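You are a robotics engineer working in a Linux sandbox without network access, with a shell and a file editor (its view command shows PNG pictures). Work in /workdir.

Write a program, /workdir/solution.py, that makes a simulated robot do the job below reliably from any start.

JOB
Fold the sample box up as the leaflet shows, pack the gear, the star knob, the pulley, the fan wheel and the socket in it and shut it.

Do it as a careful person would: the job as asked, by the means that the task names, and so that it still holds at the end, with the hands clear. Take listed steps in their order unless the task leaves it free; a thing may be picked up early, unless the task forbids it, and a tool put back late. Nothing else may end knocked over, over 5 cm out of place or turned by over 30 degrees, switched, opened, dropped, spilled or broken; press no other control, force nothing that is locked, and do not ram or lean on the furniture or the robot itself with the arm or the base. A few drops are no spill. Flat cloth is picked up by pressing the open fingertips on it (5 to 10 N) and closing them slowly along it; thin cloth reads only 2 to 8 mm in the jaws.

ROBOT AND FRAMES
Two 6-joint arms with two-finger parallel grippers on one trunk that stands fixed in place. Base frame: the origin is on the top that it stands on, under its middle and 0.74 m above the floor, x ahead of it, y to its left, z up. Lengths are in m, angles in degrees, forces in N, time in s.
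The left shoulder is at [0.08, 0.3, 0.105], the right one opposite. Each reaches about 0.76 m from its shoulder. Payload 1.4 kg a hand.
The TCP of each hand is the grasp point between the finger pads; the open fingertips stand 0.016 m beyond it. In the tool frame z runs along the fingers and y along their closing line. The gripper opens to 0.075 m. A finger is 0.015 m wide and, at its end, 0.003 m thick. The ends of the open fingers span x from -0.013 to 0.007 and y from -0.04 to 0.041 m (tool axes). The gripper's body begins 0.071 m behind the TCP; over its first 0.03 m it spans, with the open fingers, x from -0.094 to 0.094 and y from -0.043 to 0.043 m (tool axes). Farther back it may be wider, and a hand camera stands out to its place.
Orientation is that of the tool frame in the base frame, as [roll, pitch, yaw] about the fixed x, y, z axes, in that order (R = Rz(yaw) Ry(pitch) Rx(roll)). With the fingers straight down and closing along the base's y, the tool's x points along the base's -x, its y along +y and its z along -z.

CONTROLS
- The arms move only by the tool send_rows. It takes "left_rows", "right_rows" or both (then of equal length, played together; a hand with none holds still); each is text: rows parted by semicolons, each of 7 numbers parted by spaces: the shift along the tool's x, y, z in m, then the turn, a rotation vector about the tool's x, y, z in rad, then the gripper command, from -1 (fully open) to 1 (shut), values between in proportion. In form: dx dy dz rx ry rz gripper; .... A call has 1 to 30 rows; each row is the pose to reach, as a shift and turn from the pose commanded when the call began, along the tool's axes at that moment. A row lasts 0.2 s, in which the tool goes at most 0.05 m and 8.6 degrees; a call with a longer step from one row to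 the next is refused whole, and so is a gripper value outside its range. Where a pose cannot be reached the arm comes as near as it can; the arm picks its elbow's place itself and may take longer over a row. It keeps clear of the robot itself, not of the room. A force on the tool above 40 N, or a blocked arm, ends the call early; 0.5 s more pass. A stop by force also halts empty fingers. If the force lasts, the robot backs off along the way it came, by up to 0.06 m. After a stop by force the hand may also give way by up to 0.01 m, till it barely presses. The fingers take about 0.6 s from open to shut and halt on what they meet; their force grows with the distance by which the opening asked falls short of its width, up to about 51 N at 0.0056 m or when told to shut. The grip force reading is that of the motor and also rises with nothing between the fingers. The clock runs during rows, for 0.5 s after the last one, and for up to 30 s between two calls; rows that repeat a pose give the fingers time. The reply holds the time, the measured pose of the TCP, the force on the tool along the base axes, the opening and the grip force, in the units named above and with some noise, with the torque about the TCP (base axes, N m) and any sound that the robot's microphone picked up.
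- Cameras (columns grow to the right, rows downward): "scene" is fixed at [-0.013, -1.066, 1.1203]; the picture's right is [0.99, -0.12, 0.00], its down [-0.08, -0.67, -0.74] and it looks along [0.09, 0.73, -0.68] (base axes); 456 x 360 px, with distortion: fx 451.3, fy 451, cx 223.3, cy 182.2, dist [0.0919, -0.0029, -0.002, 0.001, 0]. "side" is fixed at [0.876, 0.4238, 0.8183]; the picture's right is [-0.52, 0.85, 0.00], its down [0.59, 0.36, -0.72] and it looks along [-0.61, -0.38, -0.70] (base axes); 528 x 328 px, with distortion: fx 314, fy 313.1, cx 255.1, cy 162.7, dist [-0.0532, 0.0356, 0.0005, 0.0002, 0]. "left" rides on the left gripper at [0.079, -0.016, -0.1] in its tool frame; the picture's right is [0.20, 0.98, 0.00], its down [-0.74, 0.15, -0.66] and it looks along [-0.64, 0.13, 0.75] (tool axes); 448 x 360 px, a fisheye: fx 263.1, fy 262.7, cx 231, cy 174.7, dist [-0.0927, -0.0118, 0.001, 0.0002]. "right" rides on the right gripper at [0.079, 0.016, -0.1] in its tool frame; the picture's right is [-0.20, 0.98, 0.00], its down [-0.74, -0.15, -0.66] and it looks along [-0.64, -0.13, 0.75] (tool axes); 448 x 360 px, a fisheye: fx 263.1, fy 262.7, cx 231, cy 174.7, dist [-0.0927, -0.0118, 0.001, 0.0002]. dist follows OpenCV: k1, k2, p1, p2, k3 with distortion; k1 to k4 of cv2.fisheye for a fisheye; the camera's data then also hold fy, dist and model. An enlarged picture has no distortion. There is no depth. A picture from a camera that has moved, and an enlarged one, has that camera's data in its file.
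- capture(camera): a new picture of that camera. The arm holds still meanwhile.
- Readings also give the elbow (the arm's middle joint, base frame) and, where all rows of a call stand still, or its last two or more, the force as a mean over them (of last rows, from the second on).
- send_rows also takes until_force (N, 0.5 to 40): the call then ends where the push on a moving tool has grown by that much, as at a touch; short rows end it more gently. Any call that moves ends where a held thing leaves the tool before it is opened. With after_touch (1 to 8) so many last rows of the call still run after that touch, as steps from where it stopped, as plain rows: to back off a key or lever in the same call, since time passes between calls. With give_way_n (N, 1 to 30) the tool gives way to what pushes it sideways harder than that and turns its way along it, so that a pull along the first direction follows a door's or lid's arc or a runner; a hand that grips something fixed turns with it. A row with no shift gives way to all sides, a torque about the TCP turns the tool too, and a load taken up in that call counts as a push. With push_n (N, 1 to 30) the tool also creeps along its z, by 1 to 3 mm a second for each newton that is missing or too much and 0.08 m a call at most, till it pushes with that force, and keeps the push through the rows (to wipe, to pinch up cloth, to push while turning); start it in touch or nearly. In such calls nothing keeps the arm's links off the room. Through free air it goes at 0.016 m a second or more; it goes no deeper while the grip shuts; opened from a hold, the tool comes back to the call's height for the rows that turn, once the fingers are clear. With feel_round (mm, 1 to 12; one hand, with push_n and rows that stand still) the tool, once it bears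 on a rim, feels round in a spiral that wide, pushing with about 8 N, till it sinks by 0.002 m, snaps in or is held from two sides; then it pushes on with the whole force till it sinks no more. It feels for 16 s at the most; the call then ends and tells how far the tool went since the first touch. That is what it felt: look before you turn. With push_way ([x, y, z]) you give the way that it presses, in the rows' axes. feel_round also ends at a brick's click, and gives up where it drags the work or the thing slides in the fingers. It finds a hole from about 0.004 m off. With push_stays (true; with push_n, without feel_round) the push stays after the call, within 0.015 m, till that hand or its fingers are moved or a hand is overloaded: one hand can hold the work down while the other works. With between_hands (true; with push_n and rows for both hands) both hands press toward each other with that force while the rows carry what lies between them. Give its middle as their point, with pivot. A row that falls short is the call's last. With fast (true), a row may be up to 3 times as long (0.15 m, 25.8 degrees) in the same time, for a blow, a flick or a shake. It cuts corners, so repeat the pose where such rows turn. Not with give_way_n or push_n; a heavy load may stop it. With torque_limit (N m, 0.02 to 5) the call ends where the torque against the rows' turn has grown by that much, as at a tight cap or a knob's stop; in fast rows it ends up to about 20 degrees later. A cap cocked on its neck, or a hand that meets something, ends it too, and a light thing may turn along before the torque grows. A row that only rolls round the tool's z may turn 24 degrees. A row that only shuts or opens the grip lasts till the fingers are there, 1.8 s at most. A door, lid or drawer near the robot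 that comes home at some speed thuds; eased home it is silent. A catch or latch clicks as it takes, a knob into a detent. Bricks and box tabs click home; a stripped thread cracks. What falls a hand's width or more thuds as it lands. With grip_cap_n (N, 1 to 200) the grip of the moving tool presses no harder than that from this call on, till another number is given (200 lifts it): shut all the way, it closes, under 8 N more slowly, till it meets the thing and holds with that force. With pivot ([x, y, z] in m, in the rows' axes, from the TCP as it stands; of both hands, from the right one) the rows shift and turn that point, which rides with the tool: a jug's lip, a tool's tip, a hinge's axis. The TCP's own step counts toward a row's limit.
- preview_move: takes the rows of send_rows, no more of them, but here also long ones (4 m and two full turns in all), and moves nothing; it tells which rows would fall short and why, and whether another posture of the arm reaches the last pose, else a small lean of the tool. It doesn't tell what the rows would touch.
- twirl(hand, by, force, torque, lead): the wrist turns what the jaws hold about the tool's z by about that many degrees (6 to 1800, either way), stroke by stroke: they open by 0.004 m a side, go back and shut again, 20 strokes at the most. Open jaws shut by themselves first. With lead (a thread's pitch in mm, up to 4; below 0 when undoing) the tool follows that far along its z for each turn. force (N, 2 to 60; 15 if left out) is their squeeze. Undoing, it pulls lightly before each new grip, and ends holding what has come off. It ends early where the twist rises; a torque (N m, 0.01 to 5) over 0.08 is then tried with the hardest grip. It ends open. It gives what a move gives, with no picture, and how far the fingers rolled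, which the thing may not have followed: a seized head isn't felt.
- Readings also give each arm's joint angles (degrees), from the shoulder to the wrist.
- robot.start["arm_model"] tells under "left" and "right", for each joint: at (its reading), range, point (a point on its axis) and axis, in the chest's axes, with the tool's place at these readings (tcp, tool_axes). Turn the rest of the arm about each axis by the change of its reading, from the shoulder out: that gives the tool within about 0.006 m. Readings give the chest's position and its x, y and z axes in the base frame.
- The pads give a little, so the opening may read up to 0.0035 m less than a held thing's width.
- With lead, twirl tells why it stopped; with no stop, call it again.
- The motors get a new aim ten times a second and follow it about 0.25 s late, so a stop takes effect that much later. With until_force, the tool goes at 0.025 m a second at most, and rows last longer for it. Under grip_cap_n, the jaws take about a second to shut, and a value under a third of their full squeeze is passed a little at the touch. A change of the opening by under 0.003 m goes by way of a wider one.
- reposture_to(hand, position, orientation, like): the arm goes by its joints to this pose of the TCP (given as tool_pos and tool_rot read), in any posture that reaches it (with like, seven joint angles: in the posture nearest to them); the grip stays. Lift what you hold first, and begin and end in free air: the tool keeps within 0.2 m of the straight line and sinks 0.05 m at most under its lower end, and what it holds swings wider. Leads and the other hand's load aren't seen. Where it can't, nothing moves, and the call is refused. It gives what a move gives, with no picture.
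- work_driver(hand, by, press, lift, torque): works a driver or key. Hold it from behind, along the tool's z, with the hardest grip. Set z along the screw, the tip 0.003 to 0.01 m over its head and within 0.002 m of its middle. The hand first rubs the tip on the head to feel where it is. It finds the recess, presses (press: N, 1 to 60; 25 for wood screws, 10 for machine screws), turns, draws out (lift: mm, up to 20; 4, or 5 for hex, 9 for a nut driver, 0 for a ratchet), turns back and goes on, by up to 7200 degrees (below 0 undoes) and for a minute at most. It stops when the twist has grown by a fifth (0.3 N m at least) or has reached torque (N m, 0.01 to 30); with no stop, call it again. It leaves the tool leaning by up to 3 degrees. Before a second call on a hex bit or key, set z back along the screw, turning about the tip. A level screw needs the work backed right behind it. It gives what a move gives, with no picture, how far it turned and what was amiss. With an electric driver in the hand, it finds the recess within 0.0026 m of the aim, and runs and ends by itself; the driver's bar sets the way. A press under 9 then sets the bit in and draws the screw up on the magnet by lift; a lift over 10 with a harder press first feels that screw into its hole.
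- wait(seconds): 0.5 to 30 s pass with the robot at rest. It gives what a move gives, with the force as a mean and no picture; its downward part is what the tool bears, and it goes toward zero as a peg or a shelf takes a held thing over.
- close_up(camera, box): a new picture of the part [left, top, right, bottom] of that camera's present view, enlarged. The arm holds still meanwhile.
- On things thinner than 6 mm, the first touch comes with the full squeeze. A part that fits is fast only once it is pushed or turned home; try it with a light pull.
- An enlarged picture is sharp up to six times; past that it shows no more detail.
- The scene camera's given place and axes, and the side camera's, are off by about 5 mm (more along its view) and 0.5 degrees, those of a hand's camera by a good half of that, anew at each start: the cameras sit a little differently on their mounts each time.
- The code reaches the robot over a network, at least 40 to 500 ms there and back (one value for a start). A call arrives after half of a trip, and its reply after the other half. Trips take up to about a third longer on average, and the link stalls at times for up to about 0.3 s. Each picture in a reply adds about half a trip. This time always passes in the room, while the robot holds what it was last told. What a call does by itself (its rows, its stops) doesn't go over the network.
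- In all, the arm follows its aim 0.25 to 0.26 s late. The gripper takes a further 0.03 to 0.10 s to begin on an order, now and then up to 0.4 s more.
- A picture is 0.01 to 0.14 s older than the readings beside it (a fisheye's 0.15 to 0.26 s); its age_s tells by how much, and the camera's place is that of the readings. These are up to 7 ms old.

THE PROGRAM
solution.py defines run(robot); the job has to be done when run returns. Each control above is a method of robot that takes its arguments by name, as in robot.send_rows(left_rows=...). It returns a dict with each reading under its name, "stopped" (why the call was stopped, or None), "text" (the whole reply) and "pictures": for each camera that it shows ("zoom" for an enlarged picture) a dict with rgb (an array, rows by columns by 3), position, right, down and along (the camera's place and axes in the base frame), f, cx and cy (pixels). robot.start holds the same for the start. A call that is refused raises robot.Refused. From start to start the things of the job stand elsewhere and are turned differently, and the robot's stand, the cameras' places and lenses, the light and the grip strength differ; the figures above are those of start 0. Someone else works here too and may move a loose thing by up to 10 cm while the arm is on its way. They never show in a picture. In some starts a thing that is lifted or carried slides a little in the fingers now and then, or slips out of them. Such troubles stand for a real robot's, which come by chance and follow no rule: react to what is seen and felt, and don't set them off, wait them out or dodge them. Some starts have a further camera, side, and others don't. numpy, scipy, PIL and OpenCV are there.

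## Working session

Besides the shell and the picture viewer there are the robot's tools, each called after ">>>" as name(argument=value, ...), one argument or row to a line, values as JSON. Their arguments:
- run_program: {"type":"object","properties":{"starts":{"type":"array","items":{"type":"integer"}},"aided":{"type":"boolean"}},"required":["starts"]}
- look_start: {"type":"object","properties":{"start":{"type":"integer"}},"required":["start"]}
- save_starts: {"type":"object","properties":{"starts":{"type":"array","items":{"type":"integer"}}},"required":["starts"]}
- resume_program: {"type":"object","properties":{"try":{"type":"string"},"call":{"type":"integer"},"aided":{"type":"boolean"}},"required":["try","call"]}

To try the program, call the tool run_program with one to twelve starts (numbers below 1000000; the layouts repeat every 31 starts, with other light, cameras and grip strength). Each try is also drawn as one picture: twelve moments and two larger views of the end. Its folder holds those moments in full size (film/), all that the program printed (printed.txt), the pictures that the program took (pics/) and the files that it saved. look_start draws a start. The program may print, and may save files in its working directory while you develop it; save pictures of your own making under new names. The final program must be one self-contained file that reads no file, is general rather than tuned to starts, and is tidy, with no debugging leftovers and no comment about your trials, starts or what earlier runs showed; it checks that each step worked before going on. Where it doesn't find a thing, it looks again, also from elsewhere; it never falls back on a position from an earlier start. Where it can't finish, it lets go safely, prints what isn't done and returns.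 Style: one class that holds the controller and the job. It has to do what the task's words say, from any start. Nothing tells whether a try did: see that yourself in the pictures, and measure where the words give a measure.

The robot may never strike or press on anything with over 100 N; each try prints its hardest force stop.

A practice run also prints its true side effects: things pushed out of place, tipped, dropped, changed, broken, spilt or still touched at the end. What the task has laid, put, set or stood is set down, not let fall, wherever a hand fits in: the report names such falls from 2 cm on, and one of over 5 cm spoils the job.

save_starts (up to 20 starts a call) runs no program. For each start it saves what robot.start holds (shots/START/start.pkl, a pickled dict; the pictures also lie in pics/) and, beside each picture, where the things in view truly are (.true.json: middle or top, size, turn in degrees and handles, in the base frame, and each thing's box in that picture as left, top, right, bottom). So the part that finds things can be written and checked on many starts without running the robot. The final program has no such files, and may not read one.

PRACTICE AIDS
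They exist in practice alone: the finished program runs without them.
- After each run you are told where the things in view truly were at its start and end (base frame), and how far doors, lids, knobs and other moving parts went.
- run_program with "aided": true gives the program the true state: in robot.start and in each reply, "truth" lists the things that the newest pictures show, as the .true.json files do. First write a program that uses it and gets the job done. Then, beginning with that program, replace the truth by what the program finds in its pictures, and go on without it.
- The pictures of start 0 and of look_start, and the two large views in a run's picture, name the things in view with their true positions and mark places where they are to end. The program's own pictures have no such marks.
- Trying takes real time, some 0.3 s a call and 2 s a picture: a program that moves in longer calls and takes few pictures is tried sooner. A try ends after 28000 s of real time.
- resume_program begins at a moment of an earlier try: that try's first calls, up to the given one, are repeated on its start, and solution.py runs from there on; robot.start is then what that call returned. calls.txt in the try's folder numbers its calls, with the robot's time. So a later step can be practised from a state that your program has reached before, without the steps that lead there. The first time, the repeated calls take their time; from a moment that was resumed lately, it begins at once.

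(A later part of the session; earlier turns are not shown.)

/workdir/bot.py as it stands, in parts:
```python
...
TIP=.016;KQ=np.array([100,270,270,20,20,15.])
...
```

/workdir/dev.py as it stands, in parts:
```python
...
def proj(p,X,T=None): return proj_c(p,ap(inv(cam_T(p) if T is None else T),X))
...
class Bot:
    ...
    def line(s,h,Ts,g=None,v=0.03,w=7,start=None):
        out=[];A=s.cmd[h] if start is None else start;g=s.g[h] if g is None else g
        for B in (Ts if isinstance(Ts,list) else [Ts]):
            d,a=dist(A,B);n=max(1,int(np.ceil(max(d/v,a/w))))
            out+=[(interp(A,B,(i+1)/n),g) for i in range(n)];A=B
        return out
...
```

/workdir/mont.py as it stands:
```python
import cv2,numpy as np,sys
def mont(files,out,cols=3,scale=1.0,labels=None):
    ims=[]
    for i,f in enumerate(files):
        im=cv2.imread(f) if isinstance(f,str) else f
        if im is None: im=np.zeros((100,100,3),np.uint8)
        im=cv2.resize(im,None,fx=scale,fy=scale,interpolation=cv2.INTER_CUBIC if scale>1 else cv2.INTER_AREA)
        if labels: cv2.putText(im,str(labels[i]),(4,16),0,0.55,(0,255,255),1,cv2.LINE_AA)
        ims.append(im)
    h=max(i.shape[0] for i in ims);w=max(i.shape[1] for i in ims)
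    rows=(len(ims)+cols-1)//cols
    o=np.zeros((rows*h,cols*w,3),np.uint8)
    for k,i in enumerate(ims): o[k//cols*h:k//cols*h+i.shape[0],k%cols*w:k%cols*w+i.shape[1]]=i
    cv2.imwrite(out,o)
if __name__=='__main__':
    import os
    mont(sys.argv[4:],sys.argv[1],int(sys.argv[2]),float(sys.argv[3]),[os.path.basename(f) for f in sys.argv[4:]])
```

>>> resume_program(
  try="013_start1",
  call=39,
  aided=true,
)

```text
start 1: the program ran to its end; ended at 161 s after 47 calls; force stops 0; side effects: none; picture: runs/018_start1/film.png
truly, at the start (base frame, m): sample box middle [0.224, 0.011, 0.002], turned 70.0 degrees; gear middle [0.411, 0.369, 0.017], turned -142.0 degrees; sample box inside top [0.223, 0.011, 0.003], turned 70.0 degrees; star knob middle [0.348, 0.32, 0.017], turned -142.0 degrees; pulley middle [0.459, 0.308, 0.017], turned -142.0 degrees; fan wheel middle [0.396, 0.258, 0.017], turned -142.0 degrees; socket middle [0.507, 0.246, 0.017], turned -142.0 degrees; sample board middle [0.424, 0.288, 0.004], turned -142.0 degrees; sample box left front ear middle [0.283, -0.126, 0.002], turned to -0.0 degrees (shut 90.0, open 0.0); sample box right front ear middle [0.357, 0.079, 0.002], turned to -0.0 degrees (shut 90.0, open 0.0); sample box right side middle [0.261, 0.114, 0.002], turned to 0.0 degrees (shut 90.0, open 0.0); sample box inner wall middle [0.366, -0.04, 0.002], turned to 0.0 degrees (shut 90.0, open 0.0); sample box wall top middle [0.342, -0.032, 0.002], turned to -0.0 degrees (shut 90.0, open 0.0); sample box right back ear middle [0.169, 0.147, 0.002], turned to 0.0 degrees (shut 90.0, open 0.0); sample box front wall middle [0.318, -0.023, 0.002], turned to -0.0 degrees (shut 90.0, open 0.0); sample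 box left side middle [0.187, -0.092, 0.002], turned to 0.0 degrees (shut 90.0, open 0.0)
truly, at the end (base frame, m): sample box middle [0.224, 0.01, 0.002], turned 70.0 degrees; gear middle [0.411, 0.369, 0.017], turned -142.0 degrees; sample box inside top [0.222, 0.011, 0.003], turned 70.0 degrees; star knob middle [0.348, 0.32, 0.017], turned -142.0 degrees; pulley middle [0.459, 0.308, 0.017], turned -142.0 degrees; fan wheel middle [0.396, 0.258, 0.017], turned -142.0 degrees; socket middle [0.507, 0.246, 0.017], turned -142.0 degrees; sample board middle [0.424, 0.288, 0.004], turned -142.0 degrees; sample box inner wall middle [0.365, -0.041, 0.002], turned to -0.0 degrees (shut 90.0, open 0.0); sample box wall top middle [0.341, -0.033, 0.002], turned to -0.0 degrees (shut 90.0, open 0.0); sample box left front ear middle [0.282, -0.127, 0.006], turned to 0.0 degrees (shut 90.0, open 0.0); sample box right front ear middle [0.357, 0.078, 0.002], turned to 0.0 degrees (shut 90.0, open 0.0); sample box right side middle [0.261, 0.113, 0.002], turned to 0.0 degrees (shut 90.0, open 0.0); sample box front wall middle [0.317, -0.024, 0.002], turned to 0.0 degrees (shut 90.0, open 0.0); sample box right back ear middle [0.169, 0.147, 0.002], turned to 0.1 degrees (shut 90.0, open 0.0); sample box left side middle [0.186, -0.092, 0.006], turned to 10.9 degrees (shut 90.0, open 0.0)
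truly, parts that move: sample box left front ear turns from 90 (shut) to 0 (open) degrees: -0 at the start, -0 to -0 on the way, 0 at the end; sample box right front ear turns from 90 (shut) to 0 (open) degrees: -0 at the start, -0 to -0 on the way, 0 at the end; sample box right side turns from 90 (shut) to 0 (open) degrees: 0 at the start, 0 to 0 on the way, 0 at the end; sample box inner wall turns from 90 (shut) to 0 (open) degrees: 0 at the start, 0 to 0 on the way, -0 at the end; sample box wall top turns from 90 (shut) to 0 (open) degrees: -0 at the start, -0 to -0 on the way, -0 at the end; sample box right back ear turns from 90 (shut) to 0 (open) degrees: 0 at the start, 0 to 0.1 on the way, 0.1 at the end; sample box front wall turns from 90 (shut) to 0 (open) degrees: -0 at the start, -0 to -0 on the way, 0 at the end; sample box left side turns from 90 (shut) to 0 (open) degrees: 0 at the start, 0 to 15.3 on the way, 10.9 at the end
40  t=67 box [-6.  2.  2.] yaw 69 tilt 0 bw=0 fw=0 iw=0 lbe=0 lfe=0 llw=0 ls=13 wt=0
44  t=74 box [5. 2. 2.] yaw 70 tilt 0 bw=0 fw=0 lbe=0 lfe=0 ls=13 rbe=0 rfe=0 rs=0 wt=0
46  r at [-144.8    0.     3. ] lag [ 1.2 -0.  -0.1] F [0.5 1.2 0.8] w 0.0
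47  r at [-131.8    0.7    3.3] lag [ 1.9 -0.7  0.8] F [-0.9 -0.1 -0.6] w 0.0
48  t=79 box [0. 2. 2.] yaw 70 tilt 0 bw=0 fw=0 lbe=0 lfe=0 ls=13 rbe=0 rfe=0 rs=0 wt=0
49  r at [-111.     0.7   33.2] lag [-0.1 -0.7  0.6] F [-1.8  0.1 -0.9] w 0.0
50 held t=82 box [0. 2. 2.] yaw 70 tilt 0 bw=0 fw=0 lbe=0 lfe=0 ls=15 rbe=0 rfe=0 rs=0 wt=0
52 free t=84 box [0. 2. 2.] yaw 70 tilt 0 bw=0 fw=0 lbe=0 lfe=0 ls=11 rbe=0 rfe=0 rs=0 wt=0
53  r at [-90.6  -0.3  40.6] lag [0.7 0.3 0.3] F [-2.2  0.2 -0.4] w 0.0
54 held t=87 box [0. 2. 2.] yaw 70 tilt 0 bw=0 fw=0 lbe=0 lfe=0 ls=11 rbe=0 rfe=0 rs=0 wt=0
56 free t=89 box [0. 2. 2.] yaw 70 tilt 0 bw=0 fw=0 lbe=0 lfe=0 ls=11 rbe=0 rfe=0 rs=0 wt=0
58  r at [-89.8   0.4  40.6] lag [-0.1 -0.4  0.3] F [-1.5 -0.2 -0.3] w 0.0
59 held t=102 box [-1.  2.  2.] yaw 70 tilt 0 bw=0 fw=0 lbe=0 lfe=0 ls=11 rbe=0 rfe=0 rs=0 wt=0
61 free t=104 box [-1.  2.  2.] yaw 70 tilt 0 bw=0 fw=0 lbe=0 lfe=0 ls=11 rbe=0 rfe=0 rs=0 wt=0
62  r at [-76.1   0.3  38.9] lag [ 1.  -0.3  0.1] F [-2.3 -0.3 -0.6] w 0.0
63 held t=107 box [-1.  2.  2.] yaw 70 tilt 0 bw=0 fw=0 lbe=0 lfe=0 ls=11 rbe=0 rfe=0 rs=0 wt=0
65 free t=109 box [-1.  2.  2.] yaw 70 tilt 0 bw=0 fw=0 lbe=0 lfe=0 ls=11 rbe=0 rfe=0 rs=0 wt=0
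66  r at [-65.2  -0.2  34.4] lag [ 0.9  0.2 -0.6] F [-4.9 -0.6 -0.6] w 0.0
67 held t=112 box [-1.  2.  2.] yaw 70 tilt 0 bw=0 fw=0 lbe=0 lfe=0 ls=11 rbe=0 rfe=0 rs=0 wt=0
69 free t=114 box [-1.  2.  2.] yaw 70 tilt 0 bw=0 fw=0 lbe=0 lfe=0 ls=11 rbe=0 rfe=0 rs=0 wt=0
71 later t=135 box [-1.  2.  2.] yaw 70 tilt 0 bw=0 fw=0 lbe=0 lfe=0 ls=11 rbe=0 rfe=0 rs=0 wt=0
x [ 15.2903   8.5779  84.4151  50.5015  68.9128 -25.9258] 0.6544717677880663
x [ 15.2903   8.5779  84.4151  50.5015  68.9128 -25.9258] 0.6544717677880663
y [ 6.2955  8.6608 90.4599 47.6144 63.7592 56.0201] 0.7048623834392602
y [  18.9239   -3.6617  104.0771   42.0235   71.1017 -112.8393] 0.09007111980366989
```

```bash
cd /workdir; cat > t5.py <<'E'
from bot import *
from mont import mont
L=[l for l in pickle.load(open('runs/018_start1/log.pkl','rb')) if 'tool' in l]
ims=[]
for l,ax in zip(L[:3],'xxy'):
    T=l['tool']@T_(np.eye(3),[0,0,TIP]);s=4000
    A,Z=np.meshgrid(np.arange(-.075,.075,1/s) if ax=='x' else np.arange(-.11,.04,1/s),np.arange(-.15,.015,1/s))
    X=np.dstack([0*A,A,Z]) if ax=='x' else np.dstack([A,0*A,Z])
    uv=proj(l['pic'],ap(T,X)).astype(np.float32)
    im=cv2.remap(l['pic']['rgb'][:,:,::-1],uv[...,0],uv[...,1],cv2.INTER_CUBIC)
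    im=(255*(im/160.).clip(0,1)**.7).astype(np.uint8)
    for z in range(-150,11,10):
        v=int((z/1000+.15)*s);cv2.line(im,(0,v),(600,v),(0,120,255),1);cv2.putText(im,str(z),(0,v),0,.4,(0,255,255))
    for a in range(-110,71,10):
        u=int((a/1000-A[0,0])*s);cv2.line(im,(u,0),(u,660),(0,120,255) if a else (0,255,0),1);cv2.putText(im,str(a),(u-10,655),0,.35,(0,255,255))
    ims.append(im)
mont(ims,'v/a.png',3,1)
E
python3 t5.py
```

```text
(no output)
```

View /workdir/v/a.png

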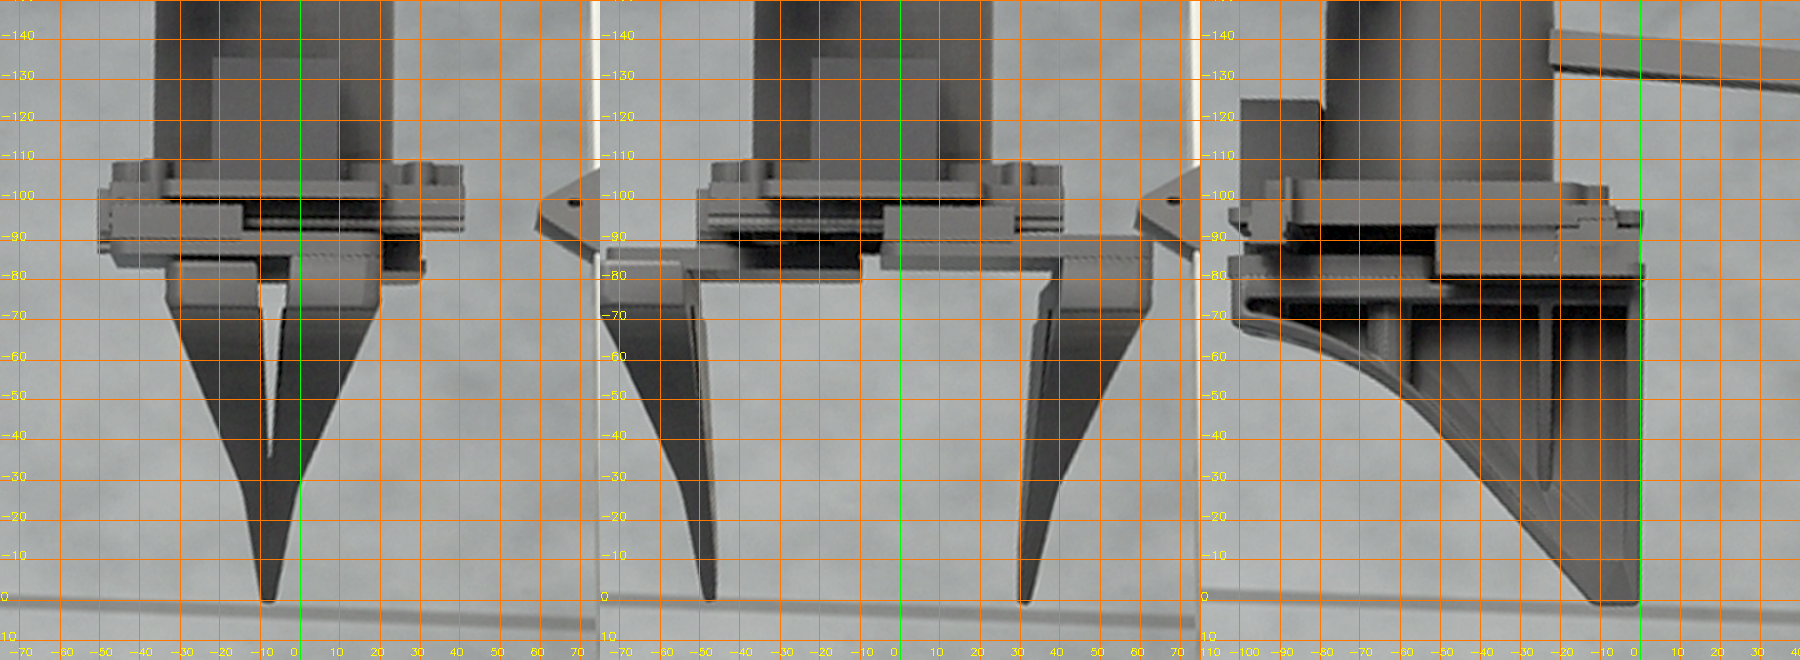

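```bash
cd /workdir; ls; wc -l *.py
```

```text
__pycache__
bot.py
cal1.pkl
dev.py
kin.py
mont.py
pics
runs
shots
solution.py
start0
t1.py
t2.py
t3.py
t4.py
t5.py
truthgeo.py
v
vis.py
   99 bot.py
  131 dev.py
   35 kin.py
   17 mont.py
   38 solution.py
   11 t1.py
   13 t2.py
   39 t3.py
   13 t4.py
   17 t5.py
   17 truthgeo.py
   60 vis.py
  490 total
```

```bash
cd /workdir; cat dev.py; cat kin.py
```

```text
"""experiment helpers (dev only)"""
import numpy as np, cv2, pickle, json
from scipy.spatial.transform import Rotation as Ro
np.set_printoptions(precision=4,suppress=True,linewidth=200)
def rv(v): return Ro.from_rotvec(v).as_matrix()
def lg(R): return Ro.from_matrix(R).as_rotvec()
def T_(R,p):
    T=np.eye(4);T[:3,:3]=R;T[:3,3]=p;return T
def inv(T): return T_(T[:3,:3].T,-T[:3,:3].T@T[:3,3])
def Rz(a): return rv([0,0,np.radians(a)])
def Rx(a): return rv([np.radians(a),0,0])
def Ry(a): return rv([0,np.radians(a),0])
def unit(v): v=np.asarray(v,float);return v/np.linalg.norm(v)
def ap(T,P): return np.asarray(P,float)@T[:3,:3].T+T[:3,3]
def frame(z,y=None,x=None):
    z=unit(z)
    if y is not None:
        y=np.asarray(y,float);y=unit(y-z*(y@z));x=np.cross(y,z)
    else:
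        x=np.asarray(x,float);x=unit(x-z*(x@z));y=np.cross(z,x)
    return np.c_[x,y,z]
IDX=[0,1,3,4,5,6]
class Arm:
    def __init__(s,m,chest):
        s.q0=np.radians(np.array(m['at'])[IDX]);s.rng=np.radians(np.array(m['range'])[IDX])
        s.P=np.array(m['point'])[IDX]+chest;s.A=np.array([unit(a) for a in np.array(m['axis'])[IDX]])
        s.T0=T_(Ro.from_matrix(np.array(m['tool_axes']).T).as_matrix(),np.array(m['tcp'])+chest)
    def fk(s,q,full=False):
        T=np.eye(4);P=[];A=[]
        for p,a,d in zip(s.P,s.A,q-s.q0):
            P.append(ap(T,p));A.append(T[:3,:3]@a)
            R=cv2.Rodrigues(a*d)[0];T=T@T_(R,p-R@p)
        T=T@s.T0
        return (T,np.array(P),np.array(A)) if full else T
    def ik(s,G,q,n=40):
        q=np.array(q,float)
        for i in range(n):
            T,P,A=s.fk(q,True)
            e=np.r_[G[:3,3]-T[:3,3],0.2*cv2.Rodrigues(G[:3,:3]@T[:3,:3].T)[0].ravel()]
            if np.linalg.norm(e)<2e-5: break
            J=np.r_[np.cross(A,T[:3,3]-P).T,0.2*A.T]
            d=np.linalg.solve(J.T@J+1e-5*np.eye(6),J.T@e)
            q=np.clip(q+d*min(1,0.4/np.abs(d).max()),s.rng[:,0],s.rng[:,1])
        return q,np.linalg.norm(e)
def pose_of(r,h): return T_(Ro.from_euler('xyz',r[h+'_tool_rot'],degrees=True).as_matrix(),r[h+'_tool_pos'])
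def q_of(r,h): return np.radians(np.array(r[h+'_joint angles'])[IDX])
def cam_T(p): return T_(Ro.from_matrix(np.c_[p['right'],p['down'],p['along']]).as_matrix(),p['position'])
def proj_c(p,X):
    X=np.asarray(X,float);sh=X.shape[:-1];X=X.reshape(-1,3)
    if p.get('model')=='fisheye':
        r=np.hypot(X[:,0],X[:,1])+1e-12;t=np.arctan2(r,X[:,2]);k=p['dist'];t2=t*t
        d=t*(1+t2*(k[0]+t2*(k[1]+t2*(k[2]+t2*k[3]))))/r;x=X[:,0]*d;y=X[:,1]*d
    else:
        x=X[:,0]/X[:,2];y=X[:,1]/X[:,2]
        if 'dist' in p:
            k=p['dist'];r2=x*x+y*y;d=1+r2*(k[0]+r2*(k[1]+r2*k[4]))
            x,y=x*d+2*k[2]*x*y+k[3]*(r2+2*x*x),y*d+k[2]*(r2+2*y*y)+2*k[3]*x*y
    return np.c_[p['cx']+p['f']*x,p['cy']+p.get('fy',p['f'])*y].reshape(sh+(2,))
def proj(p,X,T=None): return proj_c(p,ap(inv(cam_T(p) if T is None else T),X))
def box_T(truth):
    b=[t for t in truth if t['name']=='sample box'][0]
    return T_(Rz(b['yaw']),[b['centre'][0],b['centre'][1],0])
def load_pic(path):
    p=json.load(open(path[:-4]+'.json'));p={k:(np.array(v) if isinstance(v,list) else v) for k,v in p.items()}
    p['rgb']=cv2.imread(path)[:,:,::-1].copy();return p
def ortho(p,B,x0,x1,y0,y1,s=2000,z=0.003,T=None):
    X,Y=np.meshgrid(np.arange(x0,x1,1/s),np.arange(y1,y0,-1/s))
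    uv=proj(p,ap(B,np.dstack([X,Y,np.full_like(X,z)])),T).astype(np.float32)
    return cv2.remap(p['rgb'],uv[...,0],uv[...,1],cv2.INTER_CUBIC)
from scipy.spatial.transform import Slerp
def interp(A,B,t): return T_(A[:3,:3]@rv(t*lg(A[:3,:3].T@B[:3,:3])),A[:3,3]+t*(B[:3,3]-A[:3,3]))
def dist(A,B): return np.linalg.norm(A[:3,3]-B[:3,3]),np.degrees(np.linalg.norm(lg(A[:3,:3].T@B[:3,:3])))
HANDS=('left','right')
class Bot:
    def __init__(s,robot):
        s.rb=robot;s.r=robot.start;s.log=[];s.n=0
        st=robot.start if 'arm_model' in robot.start else pickle.load(open('/workdir/shots/0/start.pkl','rb'))
        s.arm={h:Arm(st['arm_model'][h],np.array(st['chest position'])) for h in HANDS}
        s.cmd={h:pose_of(s.r,h) for h in HANDS};s.g={h:1-2*s.r[h+'_width']/0.075 for h in HANDS}
        s.g={h:float(np.clip(g,-1,1)) for h,g in s.g.items()}
        s.truth=s.r.get('truth');s.pics=dict(robot.start['pictures'])
    def pose(s,h): return pose_of(s.r,h)
    def q(s,h): return q_of(s.r,h)
    def F(s,h): return np.array(s.r.get(h+'_mean force',s.r[h+'_ft_force']))
    def note(s,kind,r,**k):
        s.n+=1
        if r.get('truth'): s.truth=r['truth']
        if 'left_tool_pos' in r: s.r=r
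        s.log.append(dict(n=s.n,kind=kind,r={a:b for a,b in s.r.items() if a not in('pictures','text','truth')},truth=r.get('truth'),cmd={h:s.cmd[h].copy() for h in HANDS},**k))
    def save(s): pickle.dump(s.log,open('log.pkl','wb'))
    def rows(s,paths,**kw):
        """paths: hand -> list of (T,g)"""
        n=max(len(p) for p in paths.values())
        for i in range(0,n,30):
            a={};last={}
            for h,p in paths.items():
                p=(list(p)+[p[-1]]*(n-len(p)))[i:i+30];Ci=inv(s.cmd[h])
                a[h+'_rows']=';'.join(' '.join('%.5f'%v for v in np.r_[(Ci@T)[:3,3],lg((Ci@T)[:3,:3]),g]) for T,g in p);last[h]=p[-1]
            r=s.rb.send_rows(**a,**kw)
            for h in paths:
                s.cmd[h]=last[h][0].copy() if not r['stopped'] else pose_of(r,h);s.g[h]=last[h][1]
            s.note('rows',r)
            if r['stopped']: print('STOPPED',s.n,r['stopped']);break
        return r
    def line(s,h,Ts,g=None,v=0.03,w=7,start=None):
        out=[];A=s.cmd[h] if start is None else start;g=s.g[h] if g is None else g
        for B in (Ts if isinstance(Ts,list) else [Ts]):
            d,a=dist(A,B);n=max(1,int(np.ceil(max(d/v,a/w))))
            out+=[(interp(A,B,(i+1)/n),g) for i in range(n)];A=B
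        return out
    def move(s,h,Ts,g=None,v=0.03,w=7,hold=0,**kw):
        p=s.line(h,Ts,g,v,w);return s.rows({h:p+[p[-1]]*hold},**kw)
    def jpath(s,h,G,g=None):
        a=s.arm[h];q0,_=a.ik(s.cmd[h],s.q(h));q1,e=a.ik(G,q0,100)
        if e>1e-3: print('IK FAIL',h,e,np.degrees(q1))
        g=s.g[h] if g is None else g
        for n in range(1,200):
            P=[a.fk(q0+(q1-q0)*i/n) for i in range(n+1)]
            if all(dist(A,B)[0]<0.04 and dist(A,B)[1]<7.5 for A,B in zip([s.cmd[h]]+P[1:],P[1:])): break
        return [(T,g) for T in P[1:]]
    def jmove(s,h,G,g=None): return s.rows({h:s.jpath(h,G,g)})
    def grip(s,h,g,**kw): return s.rows({h:[(s.cmd[h],g)]*2},**kw)
    def wait(s,t=0.5): r=s.rb.wait(seconds=t);s.note('wait',r);return r
    def cap(s,c,**k):
        r=s.rb.capture(camera=c);p=r['pictures'][c];s.pics[c]=p;s.note('cap',r,cam=c,pic=p,**k);return p
    def zoom(s,c,X,size,**k):
        p=s.pics[c];u,v=proj(p,X);H,W=p['rgb'].shape[:2]
        w=max(W/6,size*p['f']/np.linalg.norm(p['position']-X))/2;hh=w*H/W
        u=np.clip(u,w,W-w);v=np.clip(v,hh,H-hh)
        r=s.rb.close_up(camera=c,box=[int(round(x)) for x in(u-w,v-hh,u+w,v+hh)]);z=r['pictures']['zoom'];s.note('zoom',r,cam=c,pic=z,**k);return z
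    def angles(s): return {t['name'][11:]:round(t['now']) for t in s.truth if 'now' in t}
from dev import *
LIM=np.radians([[-148,173],[-88,118],[2,175],[-88,88],[2,178],[-118,118]])
def rx(a): c,s=np.cos(a),np.sin(a);return np.array([[1,0,0],[0,c,-s],[0,s,c]])
def ry(a): c,s=np.cos(a),np.sin(a);return np.array([[c,0,s],[0,1,0],[-s,0,c]])
def rz(a): c,s=np.cos(a),np.sin(a);return np.array([[c,-s,0],[s,c,0],[0,0,1]])
R0=np.diag([-1.,1,-1]);WR=np.array([-.0441,0,-.1663]);UP=.264;FORE=np.hypot(.245,.06);BEND=np.arctan2(.06,.245);SH=(.02,.1052);HAND=.074
SG={'left':1,'right':-1}
def fk(h,q,full=False):
    s=SG[h];Z=rz(-s*q[0]);base=np.array([.06,.3*s,0]);phi=q[1]+q[2]+q[3]
    S=np.array([SH[0],0,SH[1]]);a=q[1]+q[2]-BEND
    E=S+UP*np.array([np.sin(q[1]),0,np.cos(q[1])]);K=E+FORE*np.array([np.sin(a),0,np.cos(a)]);W=K+HAND*np.array([np.sin(phi),0,np.cos(phi)])
    Rw=Z@ry(phi-np.pi);R=Rw@rx(s*(q[4]-np.pi/2))@rz(s*q[5])@R0
    T=T_(R,base+Z@W-R@WR)
    return (T,base+np.array([S,E,K,W])@Z.T,Rw) if full else T
def ik(h,T):
    """returns q, margin to limits (rad; <0 unreachable)"""
    s=SG[h];W=ap(T,WR)-[.06,.3*s,0];az=np.arctan2(W[1],W[0]);r=np.hypot(W[0],W[1])
    M=rz(-az)@T[:3,:3]@R0
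    t=np.arctan2(M[0,2],M[2,2]);b=-np.arcsin(np.clip(M[1,2],-1,1));c=np.arctan2(M[1,0],M[1,1])
    phi=t+np.pi
    if phi>1.6*np.pi: phi-=2*np.pi
    k=np.array([r-HAND*np.sin(phi)-SH[0],W[2]-HAND*np.cos(phi)-SH[1]]);d=np.linalg.norm(k)
    ce=(d*d-UP**2-FORE**2)/(2*UP*FORE);e=np.arccos(np.clip(ce,-1,1))
    q2=np.arctan2(k[0],k[1])-np.arctan2(FORE*np.sin(e),UP+FORE*np.cos(e));q3=e+BEND
    q=np.array([-s*az,q2,q3,phi-q2-q3,np.pi/2+s*b,s*c])
    return q,min((q-LIM[:,0]).min(),(LIM[:,1]-q).min(),(0.97-abs(ce))*3)
if __name__=='__main__':
    L=pickle.load(open('runs/006_start1/log.pkl','rb'))
    for l in L[18::6]:
        for h in HANDS:
            T=pose_of(l['r'],h);q,m=ik(h,T);print(np.degrees(q-q_of(l['r'],h)).round(2),dist(fk(h,q),T))
def jac(h,q,pt=(0,0,0)):
    T,Pts,Rw=fk(h,q,True);s=SG[h];p=ap(T,pt);lat=Rw[:,1]
    A=np.array([[0,0,-s],lat,lat,lat,s*Rw[:,0],-s*T[:3,2]]);O=np.array([[.06,.3*s,0],Pts[0],Pts[1],Pts[2],Pts[3],Pts[3]])
    return np.r_[np.cross(A,p-O).T,A.T]
```

```bash
cd /workdir; cat vis.py; cat bot.py; cat solution.py
```

```text
from dev import *
from scipy.ndimage import map_coordinates, gaussian_filter, gaussian_filter1d
# half outline (x>0), mm, going from front to back
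HALF=[(0,-170.5),(33,-170.5),(34,-173.5),(65,-173.5),(66,-170.5),(81.5,-170.5),(83.5,-128.4),(83.5,-121.7),(86.5,-121.7),(86.5,-76.5),
      (89,-76.5),(90,-131),(120,-131),(130.5,-112.5),(130.5,-73.2),(132,-73.2),(132,73.2),(130.5,73.2),(130,106.5),(119.5,124.7),(89.5,124.7),(89.5,73.2),(86.5,73.2),(86.5,121.6),(83,121.6),
      (83,127),(92,129.5),(101,137),(110,149.5),(118.5,166.5),(118.5,242),(83,256.5),(83,264),(78,264),(65,300.5),(0,300.5)]
OUT=np.array(HALF+[(-x,y) for x,y in HALF[::-1]][1:-1])/1000
SLOTS=[np.array([(s*31,-72.3),(s*31,-67.3),(s*68,-67.3),(s*68,-72.3)][::s])/1000 for s in(1,-1)]
def samples(poly,step=0.005,minlen=0.008):
    P=[];N=[];I=[]
    for k,(a,b) in enumerate(zip(poly,np.roll(poly,-1,0))):
        L=np.linalg.norm(b-a)
        if L<minlen: continue
        n=max(1,int(L/step));t=(b-a)/L
        for s in (np.arange(n)+.5)/n: P.append(a+(b-a)*s);N.append([t[1],-t[0]]);I.append(k)
    return np.array(P),np.array(N),np.array(I)
def brown(rgb):
    a=rgb.astype(np.float32);return a[...,0]-a[...,2]
def se3(x): return T_(rv(x[3:]),x[:3])
def measure(p,f,C,P,N,reach,dark):
    """C: box->camera"""
    uv=proj_c(p,ap(C,P));n=proj_c(p,ap(C,P+N*1e-3))-uv
    t=proj_c(p,ap(C,P+np.cross([0,0,1],N)*1e-3))-uv;t/=np.linalg.norm(t,axis=1)[:,None]
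    nn=np.c_[t[:,1],-t[:,0]];nn*=np.sign((nn*n).sum(1))[:,None]
    s=np.arange(-reach-3,reach+3.01,.5)
    g=uv[:,None]+s[None,:,None]*nn[:,None]
    pr=map_coordinates(f,[g[...,1],g[...,0]],order=1,cval=np.nan);dk=map_coordinates(dark,[g[...,1],g[...,0]],order=0,cval=1)
    d=-gaussian_filter1d(np.nan_to_num(pr),1.5,axis=1,order=1)*2
    d[dk>0]=0;d[:,:6]=0;d[:,-6:]=0
    k=np.clip((d*(1-.3*np.abs(s)/(reach+3))).argmax(1),1,len(s)-2);i=np.arange(len(P))
    a,b,c=d[i,k-1],d[i,k],d[i,k+1]
    off=s[k]+.5*np.clip(.5*(a-c)/np.minimum(a-2*b+c,-1e-6),-.5,.5)
    ok=(b>4)&(a>0)&(c>0)&(ap(C,P)[:,2]>0.02)
    return uv+off[:,None]*nn,nn,ok
def fit(p,C,reaches=(25,18,12,8,5,3,3),P=None,N=None):
    f=gaussian_filter(brown(p['rgb']),.5);dark=cv2.dilate(cv2.morphologyEx((p['rgb'].max(2)<55).astype(np.uint8),cv2.MORPH_OPEN,np.ones((5,5))),np.ones((9,9)))
    dark[:3]=dark[-3:]=1;dark[:,:3]=dark[:,-3:]=1
    P0,N0,I=samples(OUT);inner=(np.abs(P0[:,0])<.0905)&(np.abs(P0[:,0])>.085)&(P0[:,1]<.123)&(P0[:,1]>-.122)
    sl=[samples(q) for q in SLOTS]
    P=np.r_[P0,sl[0][0],sl[1][0]];N=np.r_[N0,sl[0][1],sl[1][1]];inner=np.r_[inner,np.ones(len(P)-len(P0),bool)]
    P=np.c_[P,np.full(len(P),.003)];N=np.c_[N,np.zeros(len(P))]
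    for r in reaches:
        m,nn,ok=measure(p,f,C,P,N,r,dark)
        if r>6: ok&=~inner
        for it in range(4):
            res=lambda x:((proj_c(p,ap(se3(x)@C,P[ok]))-m[ok])*nn[ok]).sum(1)
            e=res(np.zeros(6));J=np.array([(res(np.eye(6)[i]*1e-5)-e)/1e-5 for i in range(6)]).T
            w=1/(1+(e/max(.7,r/4))**2)**2
            H=J.T@(J*w[:,None])+np.diag([1/.01**2]*3+[1/.05**2]*3)*(r/3)**2
            C=se3(-np.linalg.solve(H,J.T@(w*e)))@C
    return C,dict(P=P[ok],N=N[ok],m=m[ok],nn=nn[ok],e=e,H=H)
def draw(p,C,info=None,k=2):
    im=cv2.resize(p['rgb'][:,:,::-1],None,fx=k,fy=k,interpolation=cv2.INTER_CUBIC)
    for poly in [OUT]+SLOTS:
        Q=np.concatenate([np.linspace(a,b,10) for a,b in zip(poly,np.roll(poly,-1,0))])
        uv=proj_c(p,ap(C,np.c_[Q,np.full(len(Q),.003)]))
        cv2.polylines(im,[np.int32(((uv+.5)*k-.5)*16)],True,(255,255,0),1,cv2.LINE_AA,4)
    if info:
        for u,e in zip(info['m'],info['e']): cv2.circle(im,tuple(np.int32((u+.5)*k)),1,(0,255,0) if abs(e)<1 else (0,0,255),-1)
    return im
from vis import *
from kin import *
from scipy.optimize import least_squares
import os
MOUNT={h:T_(Ro.from_matrix(np.c_[[.2042*s,.9789,0],[-.7387,.1530*s,-.6565],[-.6428,.1340*s,.7543]]).as_matrix(),[.0787,-.0163*s,-.1]) for h,s in SG.items()}
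TIP=.016;KQ=np.array([100,270,270,20,20,15.])
def wg(w): return 1-2*w/.075
class Bot2(Bot):
    def __init__(s,robot,prev=None,n=None):
        Bot.__init__(s,robot);s.dq={h:np.zeros(6) for h in HANDS};s.M=dict(MOUNT);s.aim={}
        if prev:
            L=pickle.load(open(f'/workdir/runs/{prev}/log.pkl','rb'));l=[l for l in L if l['n']==n][0]
            s.__dict__.update(l['state']);s.cmd=l['cmd'];s.n=n;s.r=l['r'];s.log=[]
            for c in('scene','side'):
                s.pics[c]=s.fixed[c]
        else: s.B=box_T(s.truth);s.fixed={c:s.pics[c] for c in('scene','side') if c in s.pics}
    def note(s,kind,r,**k):
        Bot.note(s,kind,r,**k);s.log[-1]['state']={a:(dict(getattr(s,a)) if isinstance(getattr(s,a),dict) else getattr(s,a)) for a in('dq','M','B','g','fixed','aim')}
    def true(s,h,T=None): return fk(h,ik(h,s.pose(h) if T is None else T)[0]+s.dq[h])
    def toread(s,h,G,F=(0,0,0)):
        q,m=ik(h,G);q=q-s.dq[h]+jac(h,q,(0,0,TIP))[:3].T@(s.B[:3,:3]@F)/KQ
        if min((q-LIM[:,0]).min(),(LIM[:,1]-q).min())<0: raise RuntimeError(f"LIMIT {h} {np.degrees(q).round()}")
        return fk(h,q)
    def here(s,h,cmd=False):
        """tip pose in box frame"""
        return inv(s.B)@s.true(h,s.cmd[h] if cmd else None)@T_(np.eye(3),[0,0,TIP])
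    def world(s,T): return s.B@T@T_(np.eye(3),[0,0,-TIP])
    def path(s,h,Ts,g=None,v=0.02,w=6.5,hold=0):
        """waypoints: T or (T,g) or (T,g,F); F = force the tip should exert (box frame)"""
        out=[];A,F0=s.aim.get(h) or (s.here(h,True),np.zeros(3));g0=s.g[h]
        for B in (Ts if isinstance(Ts,list) else [Ts]):
            g1=g0 if g is None else g;F1=np.zeros(3)
            if isinstance(B,tuple):
                if len(B)>2: F1=np.array(B[2],float)
                if B[1] is not None: g1=B[1]
                B=B[0]
            d,a=dist(A,B);n=max(1,int(np.ceil(max(d/v,a/w,np.linalg.norm(F1-F0)/2.5))))
            for i in range(n):
                t=(i+1)/n;out.append((s.toread(h,s.world(interp(A,B,t)),F0+(F1-F0)*t),g0+(g1-g0)*(t if g is None else 1)))
            A=B;g0=g1;F0=F1
        s.aim[h]=(A,F0)
        return out+[out[-1]]*hold
    def go(s,h,Ts,g=None,v=0.02,w=6.5,hold=0,**kw):
        r=s.rows({h:s.path(h,Ts,g,v,w,hold)},**kw)
        if r['stopped']: s.aim[h]=None
        return r
    def jpath(s,h,G,g=None):
        q0=ik(h,s.cmd[h])[0];q1,m=ik(h,G)
        if m<0: print('IK FAIL',h,np.degrees(q1).round())
        g=s.g[h] if g is None else g
        for n in range(1,200):
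            P=[fk(h,q0+(q1-q0)*i/n) for i in range(n+1)]
            if all(dist(A,B)[0]<0.045 and dist(A,B)[1]<8 for A,B in zip(P,P[1:])): break
        return [(T,g) for T in P[1:]]
    def jgo(s,h,T,g=None): s.aim[h]=(T,np.zeros(3));return s.rows({h:s.jpath(h,s.toread(h,s.world(T)),g)})
    def say(s,h,txt=''):
        T=s.here(h);C=s.aim[h][0] if s.aim.get(h) else s.here(h,True)
        print(s.n,txt,h[0],'at',(T[:3,3]*1e3).round(1),'lag',((C[:3,3]-T[:3,3])*1e3).round(1),'F',(s.B[:3,:3].T@s.F(h)).round(1),'w %.1f'%(s.r[h+'_width']*1e3))
    def state(s):
        b=[t for t in s.truth if t['name']=='sample box']
        o=''
        if b: b=b[0];o='box %s yaw %.0f tilt %s'%((ap(inv(s.B),b['centre'])*1e3).round(),b['yaw'],b['tilt'])
        return o+' '+' '.join('%s=%d'%(''.join(w[0] for w in k.split()),v) for k,v in sorted(s.angles().items()))
    def shot(s,X=(0,0,.03),size=.4,c='scene',txt=''):
        s.zoom(c,ap(s.B,X),size);print(s.n,txt,'t=%.0f'%s.r['time'],s.state())
    def calibrate(s):
        obs=[];home={h:s.cmd[h] for h in HANDS}
        for h in HANDS:
            base=np.array([.06,.3*SG[h],0]);tgt=ap(s.B,[0,-.02,0]);rad=unit(tgt-base);tan=np.cross([0,0,1],rad)
            for lean,side,roll,d in((.1,-.5,-80,.12),(.0,0,-30,.09),(.5,.0,10,.1),(.1,.5,50,.12),(.0,0,95,.1)):
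                R=frame(unit([0,0,-1]+rad*lean+tan*side*SG[h]),x=-rad)@Rz(roll*SG[h])
                G=T_(R,tgt-R@(np.array([.079,0,-.1])+unit([-.38,0,.92])*(.14+d)))
                if ik(h,G)[1]<.03: print('skip');continue
                P=s.jpath(h,G,1);s.rows({h:P+[P[-1]]*2});p=s.cap(h)
                C,info=fit(p,inv(s.pose(h)@MOUNT[h])@s.B);obs.append((h,ik(h,s.pose(h))[0],C,info['H']))
            s.rows({h:s.jpath(h,home[h],1)})
        def f(x,show=False):
            Bx=s.B@se3([x[24],x[25],0,0,0,x[26]]);out=[]
            for h,q,C,H in obs:
                o=0 if h=='left' else 12
                E=inv(fk(h,q+x[o:o+6])@MOUNT[h]@se3(x[o+6:o+12]))@Bx@inv(C);e=np.r_[E[:3,3],lg(E[:3,:3])]
                W=np.linalg.cholesky(np.linalg.inv(np.linalg.inv(H)*4+np.diag([.0004**2]*3+[.003**2]*3)))
                out.append(e*1e3 if show else W.T@e)
            if show: return np.array(out)
            return np.r_[np.ravel(out),x/np.r_[np.tile(np.r_[.01,.01,.01,.035,.035,.035,[.002]*3,[.005]*3],2),.001,.001,.01]]
        x=least_squares(f,np.zeros(27)).x
        for h,o in(('left',0),('right',12)):
            s.dq[h]=x[o:o+6];s.M[h]=MOUNT[h]@se3(x[o+6:o+12]);print(h,np.degrees(s.dq[h]).round(2),(x[o+6:o+9]*1e3).round(1))
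        s.B=s.B@se3([x[24],x[25],0,0,0,x[26]]);print(x[24:],f(x,True).std(0))
        s.wait()
def P(p,z=(0,0,-1),y=None,x=None): return T_(frame(z,y,x),np.array(p)/1000)
def tilt(az,t):
    "tool z leaning t deg from straight down, tip pointing to azimuth az (box frame)"
    a,t=np.radians(az),np.radians(t);return np.array([np.cos(a)*np.sin(t),np.sin(a)*np.sin(t),-np.cos(t)])
def hv(az): return np.array([np.cos(np.radians(az)),np.sin(np.radians(az)),0])
def sh(T,d): return T_(T[:3,:3],T[:3,3]+np.array(d)/1000)
def loc(T,d): return T@T_(np.eye(3),np.array(d)/1000)
def about(T,p,axis,deg):
    R=rv(unit(axis)*np.radians(deg));p=np.array(p)/1000;return T_(R,p-R@p)@T
import sys;sys.path.insert(0,'/workdir')
from bot import *
def run(robot):
    b=Bot2(robot,'013_start1',39)
    try:
        L,R='left','right'
        b.aim={};b.shot();b.B=b.B@se3([ap(inv(b.B),box_T(b.truth)[:3,3])[0],0,0,0,0,0])
        b.go(R,P((-100,0,55),x=hv(-90)),grip_cap_n=200)
        H=P((45,-10,3),tilt(180,35),x=hv(90))
        b.jgo(L,sh(H,(0,0,70)),1);b.go(L,[sh(H,(0,0,5)),(H,None,(0,0,-10))])
        b.shot();b.B=b.B@se3([ap(inv(b.B),box_T(b.truth)[:3,3])[0],0,0,0,0,0]);b.aim={}
        def at(a,gap=0,s=6):
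            t=np.interp(a,[20,110],[32,-5]);z=tilt(0,t);n=np.array([-z[2],0,z[0]])
            a=np.radians(a);E=np.array([-86.5-45.5*np.cos(a)-1.5*np.sin(a),0,1.5+45.5*np.sin(a)-1.5*np.cos(a)])
            return P(E+s*z-(4.2+gap)*n,z,x=hv(-90))
        b.go(R,sh(at(13),(-12,0,40)),g=1);b.go(R,sh(at(13),(-12,0,0)),hold=1);b.say(R)
        b.go(R,at(13,-2),v=.005,hold=1);b.say(R);b.shot((-.09,0,.02),.25)
        prev=18
        for top,hold in ((60,0),(90,0),(90,10),(110,0),(125,0)):
            b.go(R,[at(a,-2) for a in np.linspace(prev,top,8)],hold=1)
            if hold: b.wait(hold)
            b.say(R);b.shot((-.09,0,.02),.25,txt='held')
            prev=top-40
            b.go(R,[at(a,-2) for a in np.linspace(top,prev,4)],hold=1);b.shot((-.09,0,.02),.25,txt='free')
        b.wait(20);b.shot((-.09,0,.02),.25,txt='later')
        b.go(R,sh(b.here(R),(-20,0,50)))
        b.go(L,sh(H,(0,0,70)));b.rows({L:b.jpath(L,pose_of(pickle.load(open('/workdir/shots/1/start.pkl','rb')),L))})
        p=np.array([.45,-.15,.2]);d=unit(b.pics['scene']['position']-p)
        z=unit(np.cross(d,np.cross([0,0,-1],d)))
        for nm,Rm,g in(('x',frame(z,x=-d),1),('x',frame(z,x=-d),-1),('y',frame(z,y=d),1),('y',frame(z,y=-d),1)):
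            p2=p.copy()
            G=T_(Rm,p2);q,m=ik(R,G)
            if m<0:
                z2=unit(np.cross(d,[0,0,1]));z2*=np.sign(z2[0]);G=T_(frame(z2,x=-d) if nm=='x' else frame(z2,y=Rm[:,1]),p2);q,m=ik(R,G)
            print(nm,np.degrees(q),m)
            if m>0:
                b.rows({R:b.jpath(R,b.toread(R,G),g)});b.wait();b.zoom('scene',ap(G,[-.02,0,-.05]),.3,tool=b.true(R))
    finally: b.save()
```

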